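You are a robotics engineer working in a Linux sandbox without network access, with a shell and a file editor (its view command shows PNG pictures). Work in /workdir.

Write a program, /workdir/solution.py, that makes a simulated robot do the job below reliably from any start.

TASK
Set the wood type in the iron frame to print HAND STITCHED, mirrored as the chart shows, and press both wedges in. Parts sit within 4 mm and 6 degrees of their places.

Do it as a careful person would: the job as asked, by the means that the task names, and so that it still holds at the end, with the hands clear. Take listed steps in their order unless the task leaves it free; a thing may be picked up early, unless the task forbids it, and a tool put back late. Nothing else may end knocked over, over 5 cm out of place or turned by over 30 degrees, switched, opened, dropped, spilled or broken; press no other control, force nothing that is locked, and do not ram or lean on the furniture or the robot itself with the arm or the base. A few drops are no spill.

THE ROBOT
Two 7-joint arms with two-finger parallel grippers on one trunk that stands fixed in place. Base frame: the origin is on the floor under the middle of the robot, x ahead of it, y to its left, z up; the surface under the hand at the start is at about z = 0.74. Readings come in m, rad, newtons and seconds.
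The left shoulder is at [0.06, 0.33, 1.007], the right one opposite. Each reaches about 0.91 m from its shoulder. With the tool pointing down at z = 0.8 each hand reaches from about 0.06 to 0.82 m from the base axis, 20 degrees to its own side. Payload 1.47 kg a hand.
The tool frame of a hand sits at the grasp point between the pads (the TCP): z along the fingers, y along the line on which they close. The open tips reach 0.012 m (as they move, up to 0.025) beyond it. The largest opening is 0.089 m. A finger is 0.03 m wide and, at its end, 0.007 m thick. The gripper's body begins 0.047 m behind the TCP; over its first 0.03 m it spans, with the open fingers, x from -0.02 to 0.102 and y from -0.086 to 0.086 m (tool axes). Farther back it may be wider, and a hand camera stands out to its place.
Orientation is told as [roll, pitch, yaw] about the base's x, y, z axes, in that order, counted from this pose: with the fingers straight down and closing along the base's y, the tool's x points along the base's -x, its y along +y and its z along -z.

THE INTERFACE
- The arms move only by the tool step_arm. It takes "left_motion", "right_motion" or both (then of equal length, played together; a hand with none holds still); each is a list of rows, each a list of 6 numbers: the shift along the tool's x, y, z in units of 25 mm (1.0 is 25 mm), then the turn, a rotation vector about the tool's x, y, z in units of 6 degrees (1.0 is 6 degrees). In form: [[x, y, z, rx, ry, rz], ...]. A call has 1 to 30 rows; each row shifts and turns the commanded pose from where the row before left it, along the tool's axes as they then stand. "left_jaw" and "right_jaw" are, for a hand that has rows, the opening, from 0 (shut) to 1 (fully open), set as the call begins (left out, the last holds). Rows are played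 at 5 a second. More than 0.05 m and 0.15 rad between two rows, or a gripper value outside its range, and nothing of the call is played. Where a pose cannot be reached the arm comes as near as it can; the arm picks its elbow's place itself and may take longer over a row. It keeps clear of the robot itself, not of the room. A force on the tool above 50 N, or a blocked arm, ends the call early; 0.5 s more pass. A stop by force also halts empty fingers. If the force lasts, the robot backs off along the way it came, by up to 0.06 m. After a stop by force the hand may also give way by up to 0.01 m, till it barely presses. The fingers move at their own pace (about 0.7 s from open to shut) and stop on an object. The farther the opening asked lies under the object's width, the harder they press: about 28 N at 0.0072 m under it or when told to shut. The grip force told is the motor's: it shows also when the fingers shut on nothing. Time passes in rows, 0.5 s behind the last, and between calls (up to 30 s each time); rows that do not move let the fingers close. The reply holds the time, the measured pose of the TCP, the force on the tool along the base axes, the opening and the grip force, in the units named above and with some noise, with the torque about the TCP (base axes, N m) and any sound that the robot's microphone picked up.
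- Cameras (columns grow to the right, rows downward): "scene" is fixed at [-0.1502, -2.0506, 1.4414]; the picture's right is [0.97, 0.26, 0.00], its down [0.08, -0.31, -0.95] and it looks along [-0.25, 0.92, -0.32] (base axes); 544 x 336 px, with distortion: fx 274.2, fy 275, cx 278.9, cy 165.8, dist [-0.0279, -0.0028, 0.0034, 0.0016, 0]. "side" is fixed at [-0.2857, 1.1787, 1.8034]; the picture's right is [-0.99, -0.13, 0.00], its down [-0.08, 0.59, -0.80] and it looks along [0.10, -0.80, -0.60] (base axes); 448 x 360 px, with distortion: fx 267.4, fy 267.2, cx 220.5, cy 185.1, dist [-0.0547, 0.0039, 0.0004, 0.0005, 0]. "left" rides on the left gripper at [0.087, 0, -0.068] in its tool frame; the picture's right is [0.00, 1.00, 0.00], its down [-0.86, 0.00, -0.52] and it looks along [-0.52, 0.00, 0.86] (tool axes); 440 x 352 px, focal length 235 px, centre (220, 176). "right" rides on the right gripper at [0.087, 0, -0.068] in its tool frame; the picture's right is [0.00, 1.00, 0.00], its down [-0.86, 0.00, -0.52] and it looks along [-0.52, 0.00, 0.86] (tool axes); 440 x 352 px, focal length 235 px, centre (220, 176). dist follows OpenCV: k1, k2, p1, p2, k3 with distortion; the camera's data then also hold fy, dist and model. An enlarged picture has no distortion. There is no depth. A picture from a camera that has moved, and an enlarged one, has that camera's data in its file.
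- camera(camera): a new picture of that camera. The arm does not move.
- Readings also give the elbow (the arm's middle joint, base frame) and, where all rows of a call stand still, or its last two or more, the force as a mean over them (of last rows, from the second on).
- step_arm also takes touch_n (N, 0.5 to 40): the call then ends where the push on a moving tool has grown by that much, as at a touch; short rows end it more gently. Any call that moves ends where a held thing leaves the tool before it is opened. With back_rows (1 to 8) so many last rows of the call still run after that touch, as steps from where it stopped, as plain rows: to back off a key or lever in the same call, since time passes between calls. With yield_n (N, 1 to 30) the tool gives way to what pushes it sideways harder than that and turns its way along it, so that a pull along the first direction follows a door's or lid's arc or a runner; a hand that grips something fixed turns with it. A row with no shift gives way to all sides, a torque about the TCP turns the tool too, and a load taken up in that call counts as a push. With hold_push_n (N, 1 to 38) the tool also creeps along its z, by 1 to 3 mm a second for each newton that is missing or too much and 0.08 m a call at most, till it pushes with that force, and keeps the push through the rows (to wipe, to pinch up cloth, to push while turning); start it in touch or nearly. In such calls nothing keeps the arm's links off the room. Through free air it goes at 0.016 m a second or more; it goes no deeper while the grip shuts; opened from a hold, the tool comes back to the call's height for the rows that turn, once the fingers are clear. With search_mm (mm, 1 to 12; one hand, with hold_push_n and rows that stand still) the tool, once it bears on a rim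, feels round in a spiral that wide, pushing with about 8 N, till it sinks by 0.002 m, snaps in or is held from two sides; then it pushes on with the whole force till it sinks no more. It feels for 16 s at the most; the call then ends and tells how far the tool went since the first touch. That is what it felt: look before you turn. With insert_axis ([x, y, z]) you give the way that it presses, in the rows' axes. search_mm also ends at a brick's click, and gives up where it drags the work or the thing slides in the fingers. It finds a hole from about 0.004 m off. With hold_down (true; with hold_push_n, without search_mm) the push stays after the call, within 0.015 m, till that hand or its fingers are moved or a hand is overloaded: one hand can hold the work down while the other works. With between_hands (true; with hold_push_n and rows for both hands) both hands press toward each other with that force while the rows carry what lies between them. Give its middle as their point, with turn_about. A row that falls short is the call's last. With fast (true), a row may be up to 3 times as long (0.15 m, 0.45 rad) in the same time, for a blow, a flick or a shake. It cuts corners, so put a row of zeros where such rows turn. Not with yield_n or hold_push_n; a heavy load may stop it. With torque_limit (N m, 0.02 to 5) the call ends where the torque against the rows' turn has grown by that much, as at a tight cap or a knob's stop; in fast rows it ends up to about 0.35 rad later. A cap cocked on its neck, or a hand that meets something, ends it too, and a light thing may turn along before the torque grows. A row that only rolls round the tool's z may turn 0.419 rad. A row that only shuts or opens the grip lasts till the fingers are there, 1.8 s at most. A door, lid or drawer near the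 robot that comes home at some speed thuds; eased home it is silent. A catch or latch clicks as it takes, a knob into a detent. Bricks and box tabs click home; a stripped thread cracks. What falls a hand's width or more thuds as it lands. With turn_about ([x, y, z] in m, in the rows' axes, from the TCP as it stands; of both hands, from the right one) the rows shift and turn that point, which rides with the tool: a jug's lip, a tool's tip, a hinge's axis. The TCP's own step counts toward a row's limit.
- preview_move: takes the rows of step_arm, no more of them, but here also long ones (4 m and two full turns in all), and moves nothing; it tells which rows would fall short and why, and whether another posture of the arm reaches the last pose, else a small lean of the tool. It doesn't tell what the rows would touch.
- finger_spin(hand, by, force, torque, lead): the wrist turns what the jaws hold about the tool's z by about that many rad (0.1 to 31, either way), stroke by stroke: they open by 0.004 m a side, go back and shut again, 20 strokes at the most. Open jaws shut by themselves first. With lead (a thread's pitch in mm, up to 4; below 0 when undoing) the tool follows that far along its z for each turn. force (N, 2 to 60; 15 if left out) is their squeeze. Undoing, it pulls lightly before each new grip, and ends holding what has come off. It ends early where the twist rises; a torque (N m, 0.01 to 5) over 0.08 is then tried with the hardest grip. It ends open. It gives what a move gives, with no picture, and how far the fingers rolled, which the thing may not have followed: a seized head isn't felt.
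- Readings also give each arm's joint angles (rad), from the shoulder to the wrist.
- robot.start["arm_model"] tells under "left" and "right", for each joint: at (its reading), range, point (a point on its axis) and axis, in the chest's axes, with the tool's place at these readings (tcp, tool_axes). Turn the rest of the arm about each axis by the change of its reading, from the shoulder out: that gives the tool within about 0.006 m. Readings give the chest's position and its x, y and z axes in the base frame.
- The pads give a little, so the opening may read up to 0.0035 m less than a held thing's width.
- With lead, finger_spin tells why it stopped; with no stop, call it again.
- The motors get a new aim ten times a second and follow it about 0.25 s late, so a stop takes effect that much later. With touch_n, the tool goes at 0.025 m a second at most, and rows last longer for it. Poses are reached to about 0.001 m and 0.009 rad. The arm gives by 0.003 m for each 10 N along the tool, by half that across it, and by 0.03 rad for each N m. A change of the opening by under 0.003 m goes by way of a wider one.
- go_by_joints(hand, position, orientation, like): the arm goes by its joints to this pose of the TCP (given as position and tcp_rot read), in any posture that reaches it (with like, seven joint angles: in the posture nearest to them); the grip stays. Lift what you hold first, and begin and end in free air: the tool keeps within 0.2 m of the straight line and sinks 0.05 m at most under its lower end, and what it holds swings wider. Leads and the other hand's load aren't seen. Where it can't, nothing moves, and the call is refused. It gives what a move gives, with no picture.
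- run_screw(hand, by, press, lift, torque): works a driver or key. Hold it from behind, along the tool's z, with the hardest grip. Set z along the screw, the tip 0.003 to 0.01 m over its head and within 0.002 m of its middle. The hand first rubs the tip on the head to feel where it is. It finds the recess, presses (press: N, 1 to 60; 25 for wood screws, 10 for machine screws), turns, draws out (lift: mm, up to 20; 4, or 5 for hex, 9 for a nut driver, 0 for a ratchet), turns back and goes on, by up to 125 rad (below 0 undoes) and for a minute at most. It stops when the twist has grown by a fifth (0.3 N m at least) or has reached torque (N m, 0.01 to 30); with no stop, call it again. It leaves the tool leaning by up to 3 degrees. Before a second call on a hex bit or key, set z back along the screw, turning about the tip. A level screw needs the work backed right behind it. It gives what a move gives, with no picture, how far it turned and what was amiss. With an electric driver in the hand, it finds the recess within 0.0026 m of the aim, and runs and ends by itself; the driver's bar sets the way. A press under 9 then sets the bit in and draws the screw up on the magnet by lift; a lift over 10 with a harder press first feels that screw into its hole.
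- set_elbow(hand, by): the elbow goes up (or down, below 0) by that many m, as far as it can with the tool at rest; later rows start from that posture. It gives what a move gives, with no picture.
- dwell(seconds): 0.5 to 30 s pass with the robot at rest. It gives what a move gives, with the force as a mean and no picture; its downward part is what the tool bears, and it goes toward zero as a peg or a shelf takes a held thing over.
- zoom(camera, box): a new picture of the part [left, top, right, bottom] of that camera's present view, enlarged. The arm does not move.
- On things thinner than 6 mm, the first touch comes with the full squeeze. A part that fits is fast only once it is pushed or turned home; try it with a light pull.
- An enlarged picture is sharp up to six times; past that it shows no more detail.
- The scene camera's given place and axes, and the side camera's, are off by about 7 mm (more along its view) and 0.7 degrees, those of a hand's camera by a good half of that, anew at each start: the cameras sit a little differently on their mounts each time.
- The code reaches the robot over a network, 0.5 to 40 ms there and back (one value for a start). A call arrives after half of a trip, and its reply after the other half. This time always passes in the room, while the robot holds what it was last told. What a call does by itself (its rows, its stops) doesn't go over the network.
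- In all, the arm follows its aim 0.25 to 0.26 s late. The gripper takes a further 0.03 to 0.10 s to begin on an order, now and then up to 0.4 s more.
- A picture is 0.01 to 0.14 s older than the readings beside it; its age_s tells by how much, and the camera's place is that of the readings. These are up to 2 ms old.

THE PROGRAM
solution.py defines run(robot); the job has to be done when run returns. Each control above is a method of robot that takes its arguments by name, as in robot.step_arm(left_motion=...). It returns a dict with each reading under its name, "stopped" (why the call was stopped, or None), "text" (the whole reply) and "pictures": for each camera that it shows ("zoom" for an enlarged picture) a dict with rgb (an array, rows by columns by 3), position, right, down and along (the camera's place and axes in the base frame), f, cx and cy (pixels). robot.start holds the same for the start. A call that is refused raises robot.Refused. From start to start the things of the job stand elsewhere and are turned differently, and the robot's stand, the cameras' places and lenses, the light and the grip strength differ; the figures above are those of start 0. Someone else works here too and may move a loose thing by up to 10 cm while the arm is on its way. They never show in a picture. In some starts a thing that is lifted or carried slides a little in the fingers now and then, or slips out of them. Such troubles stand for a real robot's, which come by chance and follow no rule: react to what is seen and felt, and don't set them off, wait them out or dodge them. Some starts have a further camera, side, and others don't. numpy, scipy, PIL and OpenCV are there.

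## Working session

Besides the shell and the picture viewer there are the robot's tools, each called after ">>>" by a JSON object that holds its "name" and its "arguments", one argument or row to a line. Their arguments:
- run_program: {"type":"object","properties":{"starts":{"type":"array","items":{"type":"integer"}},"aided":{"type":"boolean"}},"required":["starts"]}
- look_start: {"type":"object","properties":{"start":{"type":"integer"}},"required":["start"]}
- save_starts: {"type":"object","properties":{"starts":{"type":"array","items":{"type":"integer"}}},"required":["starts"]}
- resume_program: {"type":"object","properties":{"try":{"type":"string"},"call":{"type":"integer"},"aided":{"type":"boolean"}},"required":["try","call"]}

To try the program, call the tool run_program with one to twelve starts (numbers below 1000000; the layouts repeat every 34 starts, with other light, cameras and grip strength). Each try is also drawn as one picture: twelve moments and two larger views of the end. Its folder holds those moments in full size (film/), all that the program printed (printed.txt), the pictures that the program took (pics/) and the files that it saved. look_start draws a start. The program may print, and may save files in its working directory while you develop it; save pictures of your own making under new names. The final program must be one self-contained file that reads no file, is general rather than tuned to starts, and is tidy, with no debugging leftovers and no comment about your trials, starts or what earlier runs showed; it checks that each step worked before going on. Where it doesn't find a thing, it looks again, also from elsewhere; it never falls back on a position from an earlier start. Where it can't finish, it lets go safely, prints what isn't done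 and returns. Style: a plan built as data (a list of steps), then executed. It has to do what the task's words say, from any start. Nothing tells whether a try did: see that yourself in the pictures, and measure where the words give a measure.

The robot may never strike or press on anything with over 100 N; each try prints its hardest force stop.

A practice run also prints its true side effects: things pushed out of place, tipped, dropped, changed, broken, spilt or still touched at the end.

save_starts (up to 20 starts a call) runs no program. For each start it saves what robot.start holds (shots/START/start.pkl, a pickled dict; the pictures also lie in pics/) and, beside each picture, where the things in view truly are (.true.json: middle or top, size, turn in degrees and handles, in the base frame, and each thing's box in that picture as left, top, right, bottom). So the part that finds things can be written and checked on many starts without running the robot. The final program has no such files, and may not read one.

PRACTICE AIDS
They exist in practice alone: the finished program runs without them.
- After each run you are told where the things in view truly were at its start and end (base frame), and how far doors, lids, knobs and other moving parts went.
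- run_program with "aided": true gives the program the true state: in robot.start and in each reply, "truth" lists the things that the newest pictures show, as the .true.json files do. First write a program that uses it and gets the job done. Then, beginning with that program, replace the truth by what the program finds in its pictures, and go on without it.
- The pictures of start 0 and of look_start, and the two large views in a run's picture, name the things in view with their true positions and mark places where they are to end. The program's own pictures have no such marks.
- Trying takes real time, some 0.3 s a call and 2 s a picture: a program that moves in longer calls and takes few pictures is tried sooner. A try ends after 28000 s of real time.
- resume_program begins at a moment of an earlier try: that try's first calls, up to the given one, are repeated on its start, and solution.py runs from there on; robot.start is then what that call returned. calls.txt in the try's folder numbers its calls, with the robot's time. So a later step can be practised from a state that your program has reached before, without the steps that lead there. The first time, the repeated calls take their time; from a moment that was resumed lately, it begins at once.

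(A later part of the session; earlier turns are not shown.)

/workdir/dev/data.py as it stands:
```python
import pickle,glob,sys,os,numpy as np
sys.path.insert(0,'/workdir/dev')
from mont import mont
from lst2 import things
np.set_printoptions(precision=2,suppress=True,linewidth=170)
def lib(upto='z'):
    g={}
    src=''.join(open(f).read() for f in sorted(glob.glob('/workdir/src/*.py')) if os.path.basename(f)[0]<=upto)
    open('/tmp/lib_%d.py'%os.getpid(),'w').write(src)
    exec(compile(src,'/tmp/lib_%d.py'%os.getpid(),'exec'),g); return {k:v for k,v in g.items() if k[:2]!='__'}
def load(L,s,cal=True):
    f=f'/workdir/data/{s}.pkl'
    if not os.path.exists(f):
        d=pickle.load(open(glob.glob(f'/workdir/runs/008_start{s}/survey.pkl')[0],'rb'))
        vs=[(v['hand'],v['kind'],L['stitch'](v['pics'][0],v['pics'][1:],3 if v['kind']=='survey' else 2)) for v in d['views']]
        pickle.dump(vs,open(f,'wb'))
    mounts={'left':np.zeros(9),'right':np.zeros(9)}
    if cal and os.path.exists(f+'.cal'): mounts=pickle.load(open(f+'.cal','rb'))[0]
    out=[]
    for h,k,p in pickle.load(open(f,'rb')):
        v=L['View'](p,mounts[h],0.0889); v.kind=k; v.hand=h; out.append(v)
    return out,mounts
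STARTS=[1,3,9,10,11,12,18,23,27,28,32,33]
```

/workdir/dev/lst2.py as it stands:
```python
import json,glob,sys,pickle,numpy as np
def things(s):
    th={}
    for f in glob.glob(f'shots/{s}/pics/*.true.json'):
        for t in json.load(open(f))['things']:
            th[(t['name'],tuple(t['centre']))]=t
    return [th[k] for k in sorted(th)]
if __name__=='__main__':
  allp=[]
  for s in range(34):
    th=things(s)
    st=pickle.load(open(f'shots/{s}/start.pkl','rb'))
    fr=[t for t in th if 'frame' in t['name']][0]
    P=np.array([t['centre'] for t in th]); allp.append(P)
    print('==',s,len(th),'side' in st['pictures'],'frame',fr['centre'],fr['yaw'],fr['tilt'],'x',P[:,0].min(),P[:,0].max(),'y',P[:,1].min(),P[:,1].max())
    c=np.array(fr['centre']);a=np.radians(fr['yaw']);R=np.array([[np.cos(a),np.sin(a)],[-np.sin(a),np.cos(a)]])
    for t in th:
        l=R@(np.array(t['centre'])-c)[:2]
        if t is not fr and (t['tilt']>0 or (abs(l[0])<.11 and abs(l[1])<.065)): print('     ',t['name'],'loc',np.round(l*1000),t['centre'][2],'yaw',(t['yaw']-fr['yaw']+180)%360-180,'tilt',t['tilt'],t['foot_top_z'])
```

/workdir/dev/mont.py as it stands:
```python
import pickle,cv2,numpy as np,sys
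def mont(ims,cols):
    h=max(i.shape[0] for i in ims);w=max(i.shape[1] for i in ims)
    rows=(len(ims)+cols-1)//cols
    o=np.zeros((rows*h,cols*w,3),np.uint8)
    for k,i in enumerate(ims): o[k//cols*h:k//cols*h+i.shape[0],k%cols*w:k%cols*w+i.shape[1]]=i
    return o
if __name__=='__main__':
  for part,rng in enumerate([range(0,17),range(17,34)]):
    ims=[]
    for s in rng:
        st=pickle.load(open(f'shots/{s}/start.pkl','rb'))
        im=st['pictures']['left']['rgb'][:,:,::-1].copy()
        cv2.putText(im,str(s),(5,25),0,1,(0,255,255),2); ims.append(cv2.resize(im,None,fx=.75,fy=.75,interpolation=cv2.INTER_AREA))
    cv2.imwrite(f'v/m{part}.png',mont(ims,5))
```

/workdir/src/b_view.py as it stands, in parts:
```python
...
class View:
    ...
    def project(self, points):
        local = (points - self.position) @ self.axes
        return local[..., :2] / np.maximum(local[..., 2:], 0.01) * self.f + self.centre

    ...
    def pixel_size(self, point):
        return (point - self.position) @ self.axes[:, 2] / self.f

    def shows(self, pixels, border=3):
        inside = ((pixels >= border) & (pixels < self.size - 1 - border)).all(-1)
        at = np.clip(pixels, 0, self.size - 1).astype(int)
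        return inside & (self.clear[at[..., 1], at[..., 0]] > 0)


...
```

```bash
cd /workdir && python dev/lst2.py 2>/dev/null | cut -c1-150 | head -170; ls runs; ls shots/0 shots/0/pics; python - <<'E'
import sys; sys.path.insert(0,'dev')
from lst2 import things
for t in things(0): print(t)
E
```

```text
== 0 16 True frame [0.499, 0.008, 0.748] -93.0 0 x 0.366 0.654 y -0.392 0.392
      letter h block loc [-24. -25.] 0.763 yaw 179.0 tilt 57 [0.746, 0.779]
      letter s block loc [52. 23.] 0.763 yaw 5.0 tilt 55 [0.746, 0.779]
== 1 16 True frame [0.655, 0.03, 0.748] -90.0 0 x 0.474 0.811 y -0.335 0.397
      letter c block loc [36. 71.] 0.749 yaw 31.0 tilt 90 [0.74, 0.758]
      letter t block loc [-37. -79.] 0.752 yaw -7.0 tilt 90 [0.74, 0.764]
      sprig block loc [ 15. -70.] 0.763 yaw 71.0 tilt 24 [0.739, 0.787]
== 2 16 True frame [0.543, 0.146, 0.748] -104.0 0 x 0.347 0.654 y -0.306 0.549
      letter n block loc [18. 24.] 0.763 yaw 8.0 tilt 36 [0.746, 0.779]
== 3 16 True frame [0.539, -0.104, 0.748] 13.0 0 x 0.412 0.716 y -0.398 0.32
      brass wedge loc [ 25. -30.] 0.762 yaw -176.0 tilt 73 [0.746, 0.779]
      letter i block loc [-13.  48.] 0.769 yaw -119.0 tilt 0 [0.757, 0.78]
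      letter t block loc [-95.  87.] 0.749 yaw -90.0 tilt 90 [0.74, 0.757]
      sprig block loc [-127.  -60.] 0.752 yaw 107.0 tilt 90 [0.74, 0.764]
== 4 16 True frame [0.574, 0.007, 0.748] -98.0 0 x 0.376 0.721 y -0.462 0.348
      letter h block loc [131. -55.] 0.75 yaw 9.0 tilt 90 [0.74, 0.761]
      letter t block loc [-11. -26.] 0.763 yaw 64.0 tilt 33 [0.746, 0.779]
      letter t block loc [84. 48.] 0.769 yaw 159.0 tilt 0 [0.757, 0.78]
== 5 16 True frame [0.52, 0.088, 0.748] -93.0 0 x 0.404 0.685 y -0.369 0.396
      letter d block loc [-35.   5.] 0.769 yaw -167.0 tilt 0 [0.757, 0.78]
      letter s block loc [-48. -88.] 0.748 yaw -84.0 tilt 90 [0.74, 0.757]
== 6 16 True frame [0.546, 0.064, 0.748] -87.0 0 x 0.379 0.708 y -0.405 0.402
      brass wedge loc [ 96. -46.] 0.774 yaw -99.0 tilt 0 [0.757, 0.791]
      letter d block loc [ -4. -83.] 0.749 yaw 70.0 tilt 90 [0.74, 0.759]
      letter h block loc [-49. -40.] 0.769 yaw 126.0 tilt 0 [0.757, 0.78]
== 7 16 True frame [0.605, 0.03, 0.748] -90.0 0 x 0.43 0.711 y -0.422 0.454
      letter i block loc [-108.  -65.] 0.752 yaw 56.0 tilt 0 [0.74, 0.763]
== 8 16 True frame [0.556, -0.065, 0.748] -89.0 0 x 0.379 0.716 y -0.505 0.247
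      brass wedge loc [27. 32.] 0.76 yaw -91.0 tilt 60 [0.744, 0.775]
      letter s block loc [-36. -38.] 0.769 yaw -104.0 tilt 0 [0.757, 0.78]
== 9 16 True frame [0.599, 0.021, 0.748] -92.0 0 x 0.434 0.754 y -0.123 0.457
      brass wedge loc [139.  -1.] 0.748 yaw 178.0 tilt 90 [0.74, 0.756]
      letter c block loc [ 47. -22.] 0.761 yaw 91.0 tilt 54 [0.746, 0.775]
      letter h block loc [-40. -24.] 0.763 yaw 176.0 tilt 38 [0.746, 0.779]
      letter s block loc [143.  42.] 0.748 yaw -149.0 tilt 90 [0.74, 0.757]
== 10 16 True frame [0.643, 0.062, 0.748] -89.0 0 x 0.459 0.805 y -0.147 0.447
      letter a block loc [-388. -177.] 0.75 yaw 61.0 tilt 90 [0.74, 0.76]
      letter d block loc [ 18. -22.] 0.761 yaw 88.0 tilt 49 [0.746, 0.776]
      letter i block loc [-94. -21.] 0.769 yaw -165.0 tilt 0 [0.757, 0.78]
      letter t block loc [27. 24.] 0.764 yaw 25.0 tilt 24 [0.748, 0.781]
== 11 16 True frame [0.605, 0.03, 0.748] -90.0 0 x 0.471 0.764 y -0.258 0.365
      letter c block loc [-51.  47.] 0.769 yaw 101.0 tilt 0 [0.757, 0.78]
      letter d block loc [ 30. -25.] 0.769 yaw -30.0 tilt 0 [0.757, 0.78]
      letter e block loc [-123. -134.] 0.748 yaw -23.0 tilt 90 [0.74, 0.756]
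      letter h block loc [71. 18.] 0.769 yaw 132.0 tilt 0 [0.757, 0.78]
      letter i block loc [-59. -79.] 0.746 yaw -66.0 tilt 90 [0.74, 0.751]
      letter n block loc [ 3. 23.] 0.764 yaw -25.0 tilt 33 [0.746, 0.782]
== 12 16 True frame [0.587, -0.013, 0.748] -83.0 0 x 0.478 0.743 y -0.449 0.409
      brass wedge loc [434. -45.] 0.748 yaw -143.0 tilt 90 [0.74, 0.756]
      letter e block loc [-20. -24.] 0.759 yaw -84.0 tilt 0 [0.747, 0.77]
      letter n block loc [-59.  24.] 0.763 yaw -5.0 tilt 34 [0.746, 0.779]
== 13 16 True frame [0.605, 0.08, 0.748] -90.0 0 x 0.481 0.741 y -0.202 0.508
      letter d block loc [ 72. -42.] 0.769 yaw 163.0 tilt 0 [0.757, 0.78]
      letter n block loc [73. 12.] 0.769 yaw -142.0 tilt 0 [0.757, 0.78]
      letter s block loc [-79.  54.] 0.769 yaw 123.0 tilt 0 [0.757, 0.78]
== 14 16 True frame [0.542, 0.049, 0.748] 92.0 0 x 0.361 0.714 y -0.39 0.402
      letter d block loc [31. -2.] 0.769 yaw 60.0 tilt 0 [0.757, 0.78]
      letter e block loc [ 91. -13.] 0.769 yaw 30.0 tilt 0 [0.757, 0.78]
== 15 16 True frame [0.502, 0.111, 0.748] -90.0 0 x 0.338 0.671 y -0.345 0.429
      letter i block loc [-13. -39.] 0.769 yaw -123.0 tilt 0 [0.757, 0.78]
      letter t block loc [128. -88.] 0.749 yaw -171.0 tilt 90 [0.74, 0.757]
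      sprig block loc [25. 23.] 0.763 yaw -180.0 tilt 40 [0.746, 0.78]
== 16 16 True frame [0.505, 0.08, 0.748] -90.0 0 x 0.327 0.683 y -0.334 0.453
      letter d block loc [-39. -26.] 0.761 yaw -86.0 tilt 48 [0.746, 0.776]
      letter h block loc [-213.  178.] 0.75 yaw 167.0 tilt 90 [0.74, 0.761]
      letter i block loc [-132.  -86.] 0.746 yaw 53.0 tilt 90 [0.74, 0.751]
      sprig block loc [ 63. -16.] 0.769 yaw 71.0 tilt 0 [0.757, 0.78]
== 17 16 True frame [0.676, -0.032, 0.748] -88.0 0 x 0.47 0.806 y -0.453 0.374
      letter h block loc [ 52. -87.] 0.75 yaw -162.0 tilt 90 [0.74, 0.761]
      letter h block loc [-96.  24.] 0.769 yaw -58.0 tilt 0 [0.757, 0.78]
      letter s block loc [ 8. 42.] 0.769 yaw -21.0 tilt 0 [0.757, 0.78]
      letter t block loc [ 59. -26.] 0.761 yaw 86.0 tilt 60 [0.746, 0.776]
== 18 16 True frame [0.584, 0.024, 0.748] -84.0 0 x 0.373 0.683 y -0.4 0.317
      brass wedge loc [28. 23.] 0.77 yaw 126.0 tilt 6 [0.751, 0.788]
      letter c block loc [-68. -49.] 0.769 yaw -155.0 tilt 0 [0.757, 0.78]
      letter h block loc [-67.  43.] 0.769 yaw -155.0 tilt 0 [0.757, 0.78]
      letter s block loc [-21. -27.] 0.764 yaw -180.0 tilt 18 [0.749, 0.778]
      letter t block loc [144.  27.] 0.749 yaw 112.0 tilt 90 [0.74, 0.757]
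== 19 16 True frame [0.605, -0.07, 0.748] -90.0 0 x 0.433 0.776 y -0.432 0.252
      brass wedge loc [ 61. -26.] 0.764 yaw -78.0 tilt 0 [0.747, 0.781]
      letter s block loc [96. 36.] 0.769 yaw -151.0 tilt 0 [0.757, 0.78]
== 20 16 True frame [0.592, 0.059, 0.748] -97.0 0 x 0.45 0.725 y -0.404 0.401
      letter d block loc [-85. -54.] 0.769 yaw 18.0 tilt 0 [0.757, 0.78]
      letter h block loc [16. -0.] 0.769 yaw -94.0 tilt 0 [0.757, 0.78]
      letter s block loc [-82. -17.] 0.769 yaw -85.0 tilt 0 [0.757, 0.78]
      sprig block loc [ 6. 53.] 0.769 yaw -11.0 tilt 0 [0.757, 0.78]
== 21 16 True frame [0.545, 0.061, 0.748] 17.0 0 x 0.327 0.648 y -0.341 0.394
      letter n block loc [-53. -25.] 0.761 yaw -90.0 tilt 58 [0.746, 0.775]
      sprig block loc [54. 34.] 0.769 yaw -50.0 tilt 0 [0.757, 0.78]
== 22 16 True frame [0.644, 0.138, 0.748] -89.0 0 x 0.474 0.816 y -0.296 0.549
      letter c block loc [-47. -46.] 0.769 yaw -94.0 tilt 0 [0.757, 0.78]
      letter d block loc [ 30. -69.] 0.749 yaw -75.0 tilt 90 [0.74, 0.759]
      letter i block loc [ -9. -21.] 0.759 yaw 82.0 tilt 0 [0.747, 0.77]
      sprig block loc [ 84. -22.] 0.769 yaw -173.0 tilt 0 [0.757, 0.78]
== 23 16 True frame [0.671, -0.006, 0.748] -74.0 0 x 0.492 0.811 y -0.346 0.308
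      letter d block loc [-31. -26.] 0.761 yaw 90.0 tilt 53 [0.746, 0.775]
      letter h block loc [-121.   21.] 0.752 yaw -89.0 tilt 90 [0.74, 0.764]
      sprig block loc [65. 89.] 0.752 yaw 10.0 tilt 90 [0.74, 0.764]
== 24 16 True frame [0.668, 0.008, 0.748] -93.0 0 x 0.482 0.805 y -0.339 0.448
      brass wedge loc [ 17. -37.] 0.774 yaw -152.0 tilt 0 [0.757, 0.791]
      letter c block loc [-20.  42.] 0.769 yaw 79.0 tilt 0 [0.757, 0.78]
      letter h block loc [ 98. -26.] 0.769 yaw -99.0 tilt 0 [0.757, 0.78]
      sprig block loc [-54. -10.] 0.769 yaw 149.0 tilt 0 [0.757, 0.78]
== 25 16 True frame [0.519, 0.011, 0.748] 176.0 0 x 0.455 0.697 y -0.459 0.401
      sprig block loc [-96. -22.] 0.769 yaw 60.0 tilt 0 [0.757, 0.78]
== 26 16 True frame [0.533, 0.049, 0.748] 140.0 0 x 0.489 0.762 y -0.357 0.34
== 27 16 True frame [0.699, -0.089, 0.748] -95.0 0 x 0.426 0.778 y -0.483 0.268
      letter e block loc [-29.  77.] 0.752 yaw 171.0 tilt 90 [0.74, 0.764]
      letter h block loc [-25. -72.] 0.758 yaw 146.0 tilt 38 [0.739, 0.777]
      sprig block loc [  48. -109.] 0.752 yaw -1.0 tilt 180 [0.74, 0.763]
== 28 16 True frame [0.581, 0.012, 0.748] -92.0 0 x 0.467 0.766 y -0.341 0.444
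      letter d block loc [-38. -24.] 0.764 yaw 34.0 tilt 25 [0.747, 0.781]
      letter n block loc [62. 92.] 0.752 yaw 12.0 tilt 90 [0.74, 0.764]
== 29 16 True frame [0.613, 0.014, 0.748] 48.0 0 x 0.39 0.762 y -0.396 0.389
      letter c block loc [297.  67.] 0.749 yaw -35.0 tilt 90 [0.74, 0.758]
      letter h block loc [70. 44.] 0.769 yaw -80.0 tilt 0 [0.757, 0.78]
== 30 16 True frame [0.656, 0.133, 0.748] -88.0 0 x 0.508 0.79 y -0.23 0.545
      brass wedge loc [57. -3.] 0.774 yaw -58.0 tilt 0 [0.757, 0.791]
== 31 16 True frame [0.589, 0.002, 0.748] -92.0 0 x 0.407 0.728 y -0.357 0.453
      letter h block loc [-26.  24.] 0.769 yaw 63.0 tilt 0 [0.757, 0.78]
      letter t block loc [54. -0.] 0.769 yaw 21.0 tilt 0 [0.757, 0.78]
== 32 16 True frame [0.674, 0.057, 0.748] -93.0 0 x 0.471 0.821 y -0.291 0.444
      letter a block loc [-76.  41.] 0.769 yaw 41.0 tilt 0 [0.757, 0.78]
      letter d block loc [36. 24.] 0.764 yaw -139.0 tilt 26 [0.747, 0.781]
      letter i block loc [-44. -20.] 0.758 yaw 88.0 tilt 55 [0.746, 0.769]
      letter s block loc [-6. 25.] 0.764 yaw -42.0 tilt 34 [0.746, 0.781]
      letter t block loc [128. -23.] 0.752 yaw 88.0 tilt 90 [0.74, 0.764]
== 33 16 True frame [0.528, 0.066, 0.748] 123.0 0 x 0.473 0.772 y -0.338 0.35
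      letter e block loc [-40.  23.] 0.763 yaw 177.0 tilt 58 [0.746, 0.779]
      letter s block loc [-1.  3.] 0.769 yaw 49.0 tilt 0 [0.757, 0.78]
      letter t block loc [-52. -21.] 0.759 yaw -85.0 tilt 90 [0.747, 0.771]
      sprig block loc [ 53. -47.] 0.769 yaw -159.0 tilt 0 [0.757, 0.78]
002_start1
004_start0
005_start0
006_start0
007_start26
007_start60
007_start94
008_start1
008_start10
008_start11
008_start12
008_start18
008_start23
008_start27
008_start28
008_start3
008_start32
008_start33
008_start9
shots/0:
pics
start.pkl

shots/0/pics:
000_left.json
000_left.png
000_left.true.json
000_right.json
000_right.png
000_right.true.json
000_scene.json
000_scene.png
000_scene.true.json
000_side.json
000_side.png
000_side.true.json
{'name': 'brass wedge', 'centre': [0.366, -0.392, 0.773], 'size': [0.016, 0.024, 0.034], 'yaw': 13.0, 'tilt': 0, 'foot_top_z': [0.756, 0.79]}
{'name': 'brass wedge', 'centre': [0.632, -0.303, 0.773], 'size': [0.016, 0.024, 0.034], 'yaw': 57.0, 'tilt': 0, 'foot_top_z': [0.756, 0.79]}
{'name': 'iron type frame', 'centre': [0.499, 0.008, 0.748], 'size': [0.2, 0.11, 0.017], 'yaw': -93.0, 'tilt': 0, 'foot_top_z': [0.74, 0.757], 'box': [45, 106, 202, 187]}
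{'name': 'letter a block', 'centre': [0.378, 0.392, 0.752], 'size': [0.02, 0.024, 0.023], 'yaw': -168.0, 'tilt': 0, 'foot_top_z': [0.74, 0.763], 'box': [424, 44, 440, 69]}
{'name': 'letter c block', 'centre': [0.544, 0.165, 0.768], 'size': [0.018, 0.024, 0.023], 'yaw': 0.0, 'tilt': 0, 'foot_top_z': [0.756, 0.779], 'box': [232, 173, 250, 192]}
{'name': 'letter d block', 'centre': [0.464, -0.138, 0.752], 'size': [0.019, 0.024, 0.023], 'yaw': -98.0, 'tilt': 0, 'foot_top_z': [0.74, 0.763], 'box': [1, 115, 33, 139]}
{'name': 'letter d block', 'centre': [0.627, 0.038, 0.752], 'size': [0.019, 0.024, 0.023], 'yaw': -67.0, 'tilt': 0, 'foot_top_z': [0.74, 0.763], 'box': [153, 208, 172, 230]}
{'name': 'letter e block', 'centre': [0.616, 0.235, 0.768], 'size': [0.016, 0.024, 0.023], 'yaw': 135.0, 'tilt': 0, 'foot_top_z': [0.756, 0.779], 'box': [272, 209, 291, 231]}
{'name': 'letter h block', 'centre': [0.407, 0.068, 0.752], 'size': [0.021, 0.024, 0.023], 'yaw': 45.0, 'tilt': 0, 'foot_top_z': [0.74, 0.763], 'box': [151, 67, 179, 97]}
{'name': 'letter h block', 'centre': [0.475, 0.033, 0.763], 'size': [0.021, 0.024, 0.023], 'yaw': 86.0, 'tilt': 57, 'foot_top_z': [0.746, 0.779], 'box': [132, 127, 154, 148]}
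{'name': 'letter i block', 'centre': [0.623, 0.31, 0.768], 'size': [0.012, 0.024, 0.023], 'yaw': 100.0, 'tilt': 0, 'foot_top_z': [0.756, 0.779], 'box': [319, 212, 333, 228]}
{'name': 'letter n block', 'centre': [0.39, -0.069, 0.752], 'size': [0.02, 0.024, 0.023], 'yaw': 75.0, 'tilt': 0, 'foot_top_z': [0.74, 0.763], 'box': [32, 53, 64, 81]}
{'name': 'letter s block', 'centre': [0.519, -0.045, 0.763], 'size': [0.017, 0.024, 0.023], 'yaw': -88.0, 'tilt': 55, 'foot_top_z': [0.746, 0.779], 'box': [83, 157, 104, 176]}
{'name': 'letter t block', 'centre': [0.384, -0.112, 0.752], 'size': [0.018, 0.024, 0.023], 'yaw': -139.0, 'tilt': 0, 'foot_top_z': [0.74, 0.763], 'box': [0, 47, 29, 76]}
{'name': 'letter t block', 'centre': [0.522, -0.351, 0.768], 'size': [0.018, 0.024, 0.023], 'yaw': 149.0, 'tilt': 0, 'foot_top_z': [0.756, 0.779]}
{'name': 'sprig block', 'centre': [0.654, -0.079, 0.752], 'size': [0.058, 0.024, 0.023], 'yaw': 121.0, 'tilt': 0, 'foot_top_z': [0.74, 0.763], 'box': [79, 216, 118, 245]}
```

View /workdir/start0/pics/000_left.png

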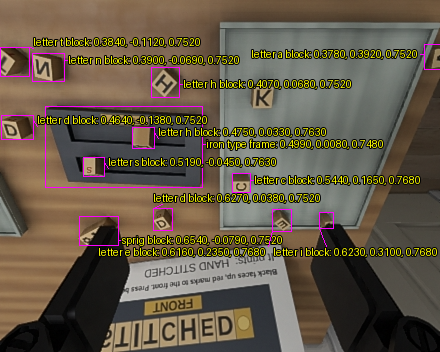

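```bash
cd /workdir && python - <<'E'
import sys; sys.path.insert(0,'dev')
from data import *
L=lib(); globals().update(L)
vs,m=load(L,11)
print([(v.kind,v.hand,v.position.round(2)) for v in vs])
cv2.imwrite('v/a.png',vs[4].rgb[:,:,::-1])
fr=[v for v in vs if v.kind=='frame']
cv2.imwrite('v/b.png',mont([v.rgb[:,:,::-1] for v in fr[:4]],2))
d=pickle.load(open('runs/008_start11/survey.pkl','rb'))
print(len(d['truth']),[t for t in d['truth'] if 'block' not in t['name']])
E
```

```text
[('survey', 'left', array([0.34, 0.4 , 1.07])), ('survey', 'left', array([0.55, 0.4 , 1.07])), ('survey', 'left', array([0.74, 0.4 , 1.07])), ('survey', 'left', array([0.74, 0.11, 1.07])), ('survey', 'left', array([0.55, 0.11, 1.07])), ('survey', 'left', array([0.34, 0.11, 1.07])), ('frame', 'left', array([ 0.5 , -0.02,  0.93])), ('frame', 'left', array([ 0.61, -0.03,  0.96])), ('frame', 'left', array([0.75, 0.03, 0.98])), ('frame', 'left', array([0.62, 0.12, 0.92])), ('survey', 'right', array([ 0.34, -0.4 ,  1.05])), ('survey', 'right', array([ 0.55, -0.4 ,  1.05])), ('survey', 'right', array([ 0.74, -0.4 ,  1.05])), ('survey', 'right', array([ 0.74, -0.11,  1.05])), ('survey', 'right', array([ 0.55, -0.11,  1.05])), ('survey', 'right', array([ 0.34, -0.11,  1.05])), ('frame', 'right', array([0.51, 0.09, 0.92])), ('frame', 'right', array([0.62, 0.08, 0.94])), ('frame', 'right', array([ 0.61, -0.06,  0.91]))]
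16 [{'name': 'iron type frame', 'centre': [0.605, 0.03, 0.748], 'size': [0.2, 0.11, 0.017], 'yaw': -90.0, 'tilt': 0, 'foot_top_z': [0.74, 0.757]}, {'name': 'brass wedge', 'centre': [0.584, -0.258, 0.773], 'size': [0.016, 0.024, 0.034], 'yaw': -109.0, 'tilt': 0, 'foot_top_z': [0.756, 0.79]}, {'name': 'brass wedge', 'centre': [0.506, -0.255, 0.773], 'size': [0.016, 0.024, 0.034], 'yaw': 67.0, 'tilt': 0, 'foot_top_z': [0.756, 0.79]}]
```

View /workdir/v/a.png

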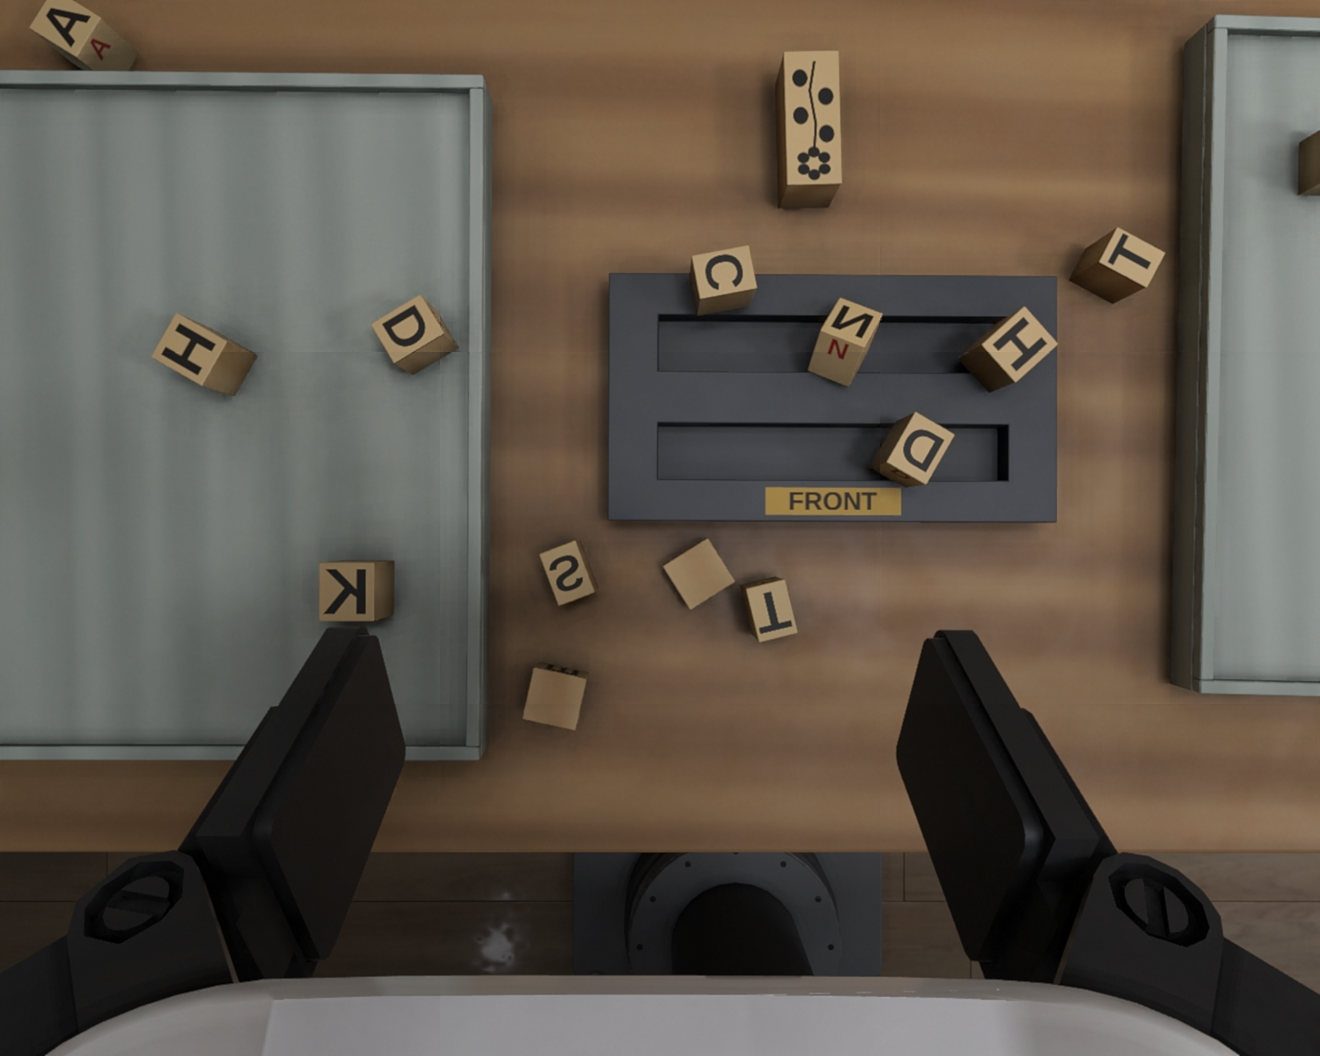

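View /workdir/v/b.png

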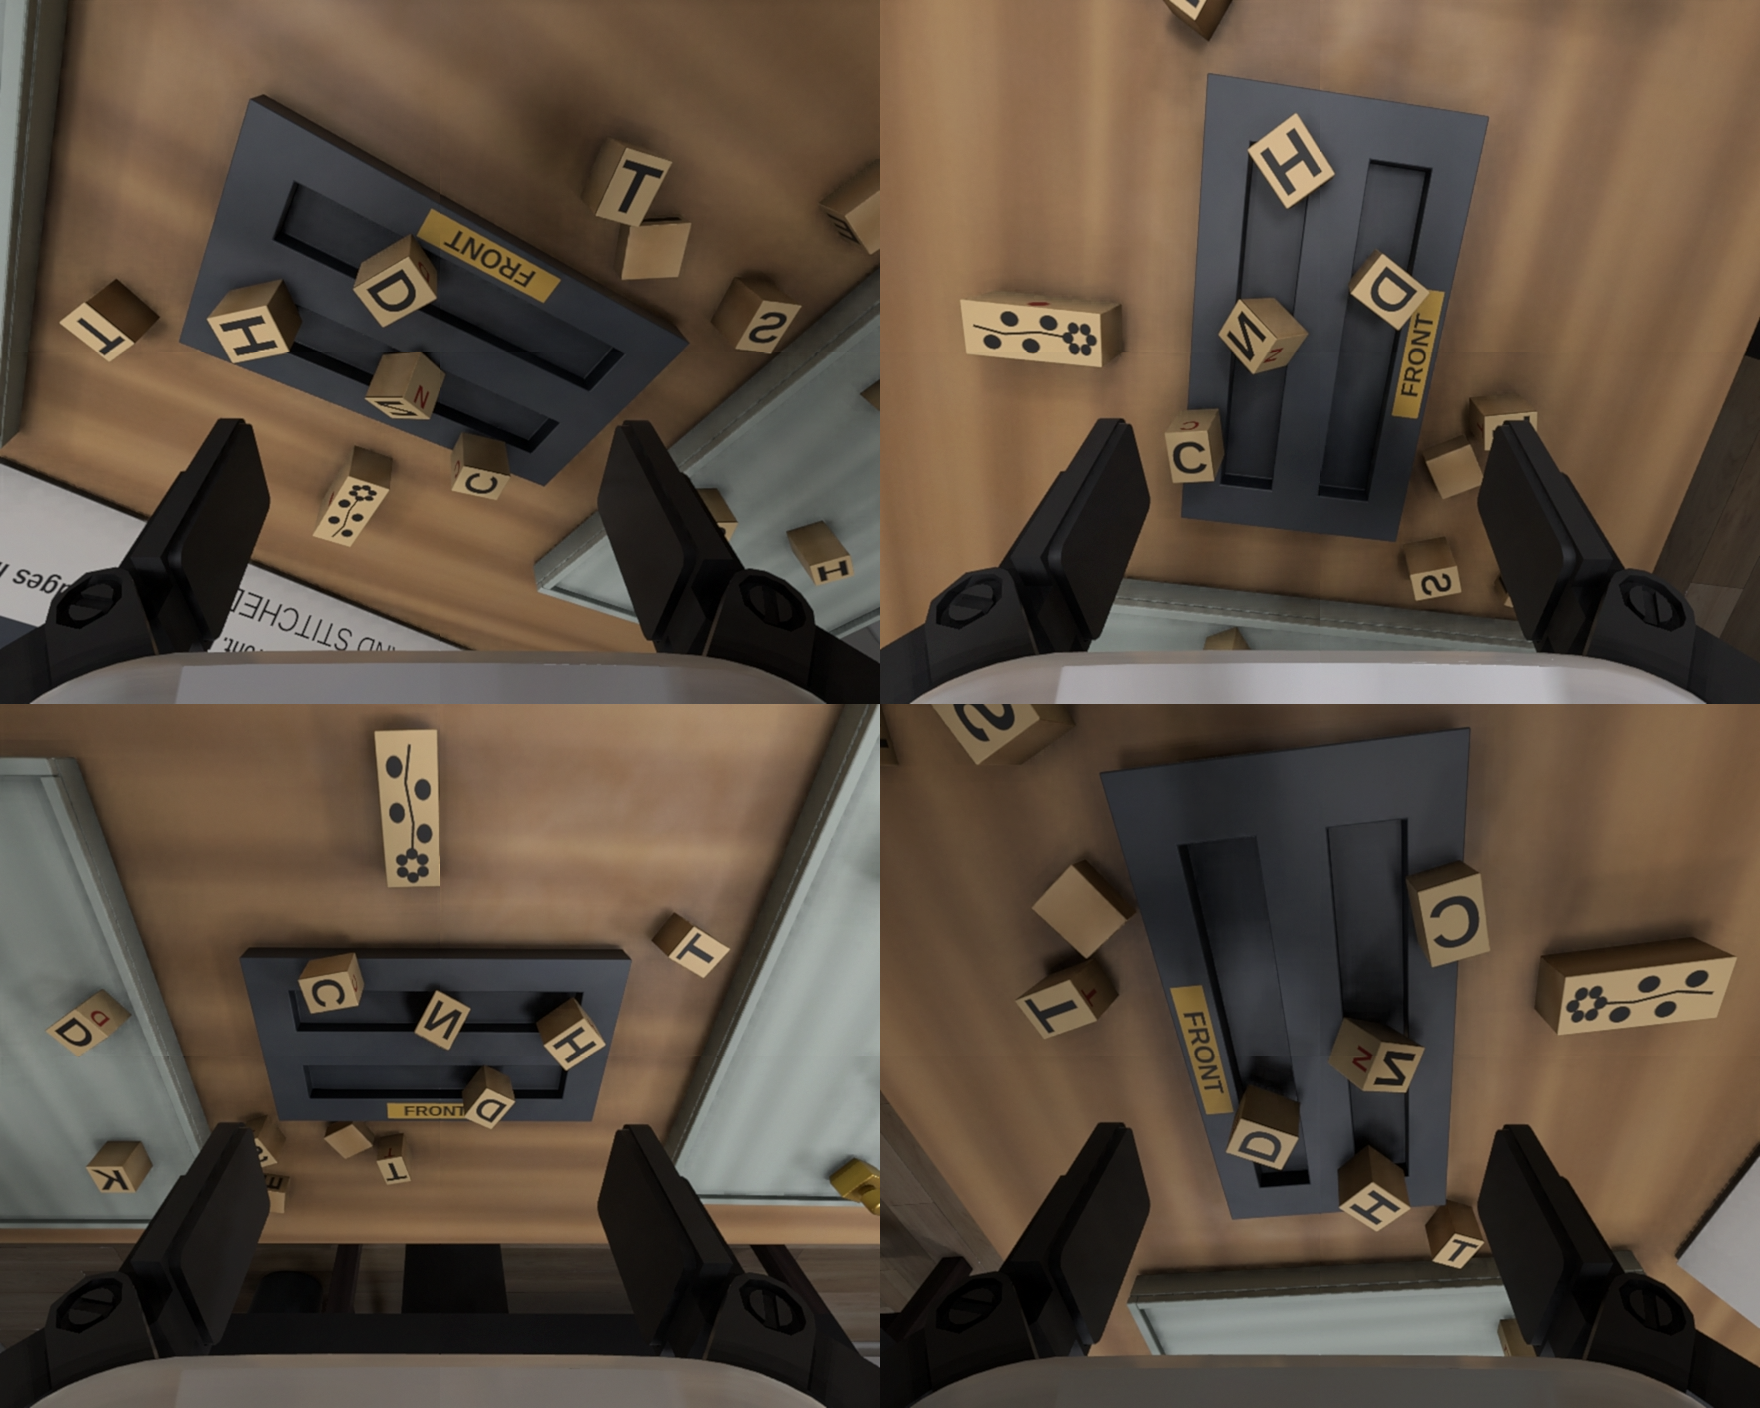

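```bash
cd /workdir && python - <<'E'
import sys; sys.path.insert(0,'dev')
from data import *
L=lib(); globals().update(L)
ims=[]
for s in (3,9,18,12):
    vs,m=load(L,s)
    T=[t for t in things(s) if 'wedge' in t['name'] and t['tilt']>0][0]
    c=np.array(T['centre']); got=[]
    for v in vs:
        p=v.project(c)
        if v.shows(p,40):
            r=int(0.03/v.pixel_size(c)); got.append((r,cv2.resize(cv2.getRectSubPix(v.rgb,(2*r,2*r),tuple(map(float,p))),(240,240),interpolation=cv2.INTER_CUBIC)[:,:,::-1]))
    got.sort(key=lambda g:-g[0]); g=[x[1] for x in got[:6]]
    ims+=g+[g[0]*0]*(6-len(g))
cv2.imwrite('v/a.png',mont(ims,6))
E
```

```text
(no output)
```

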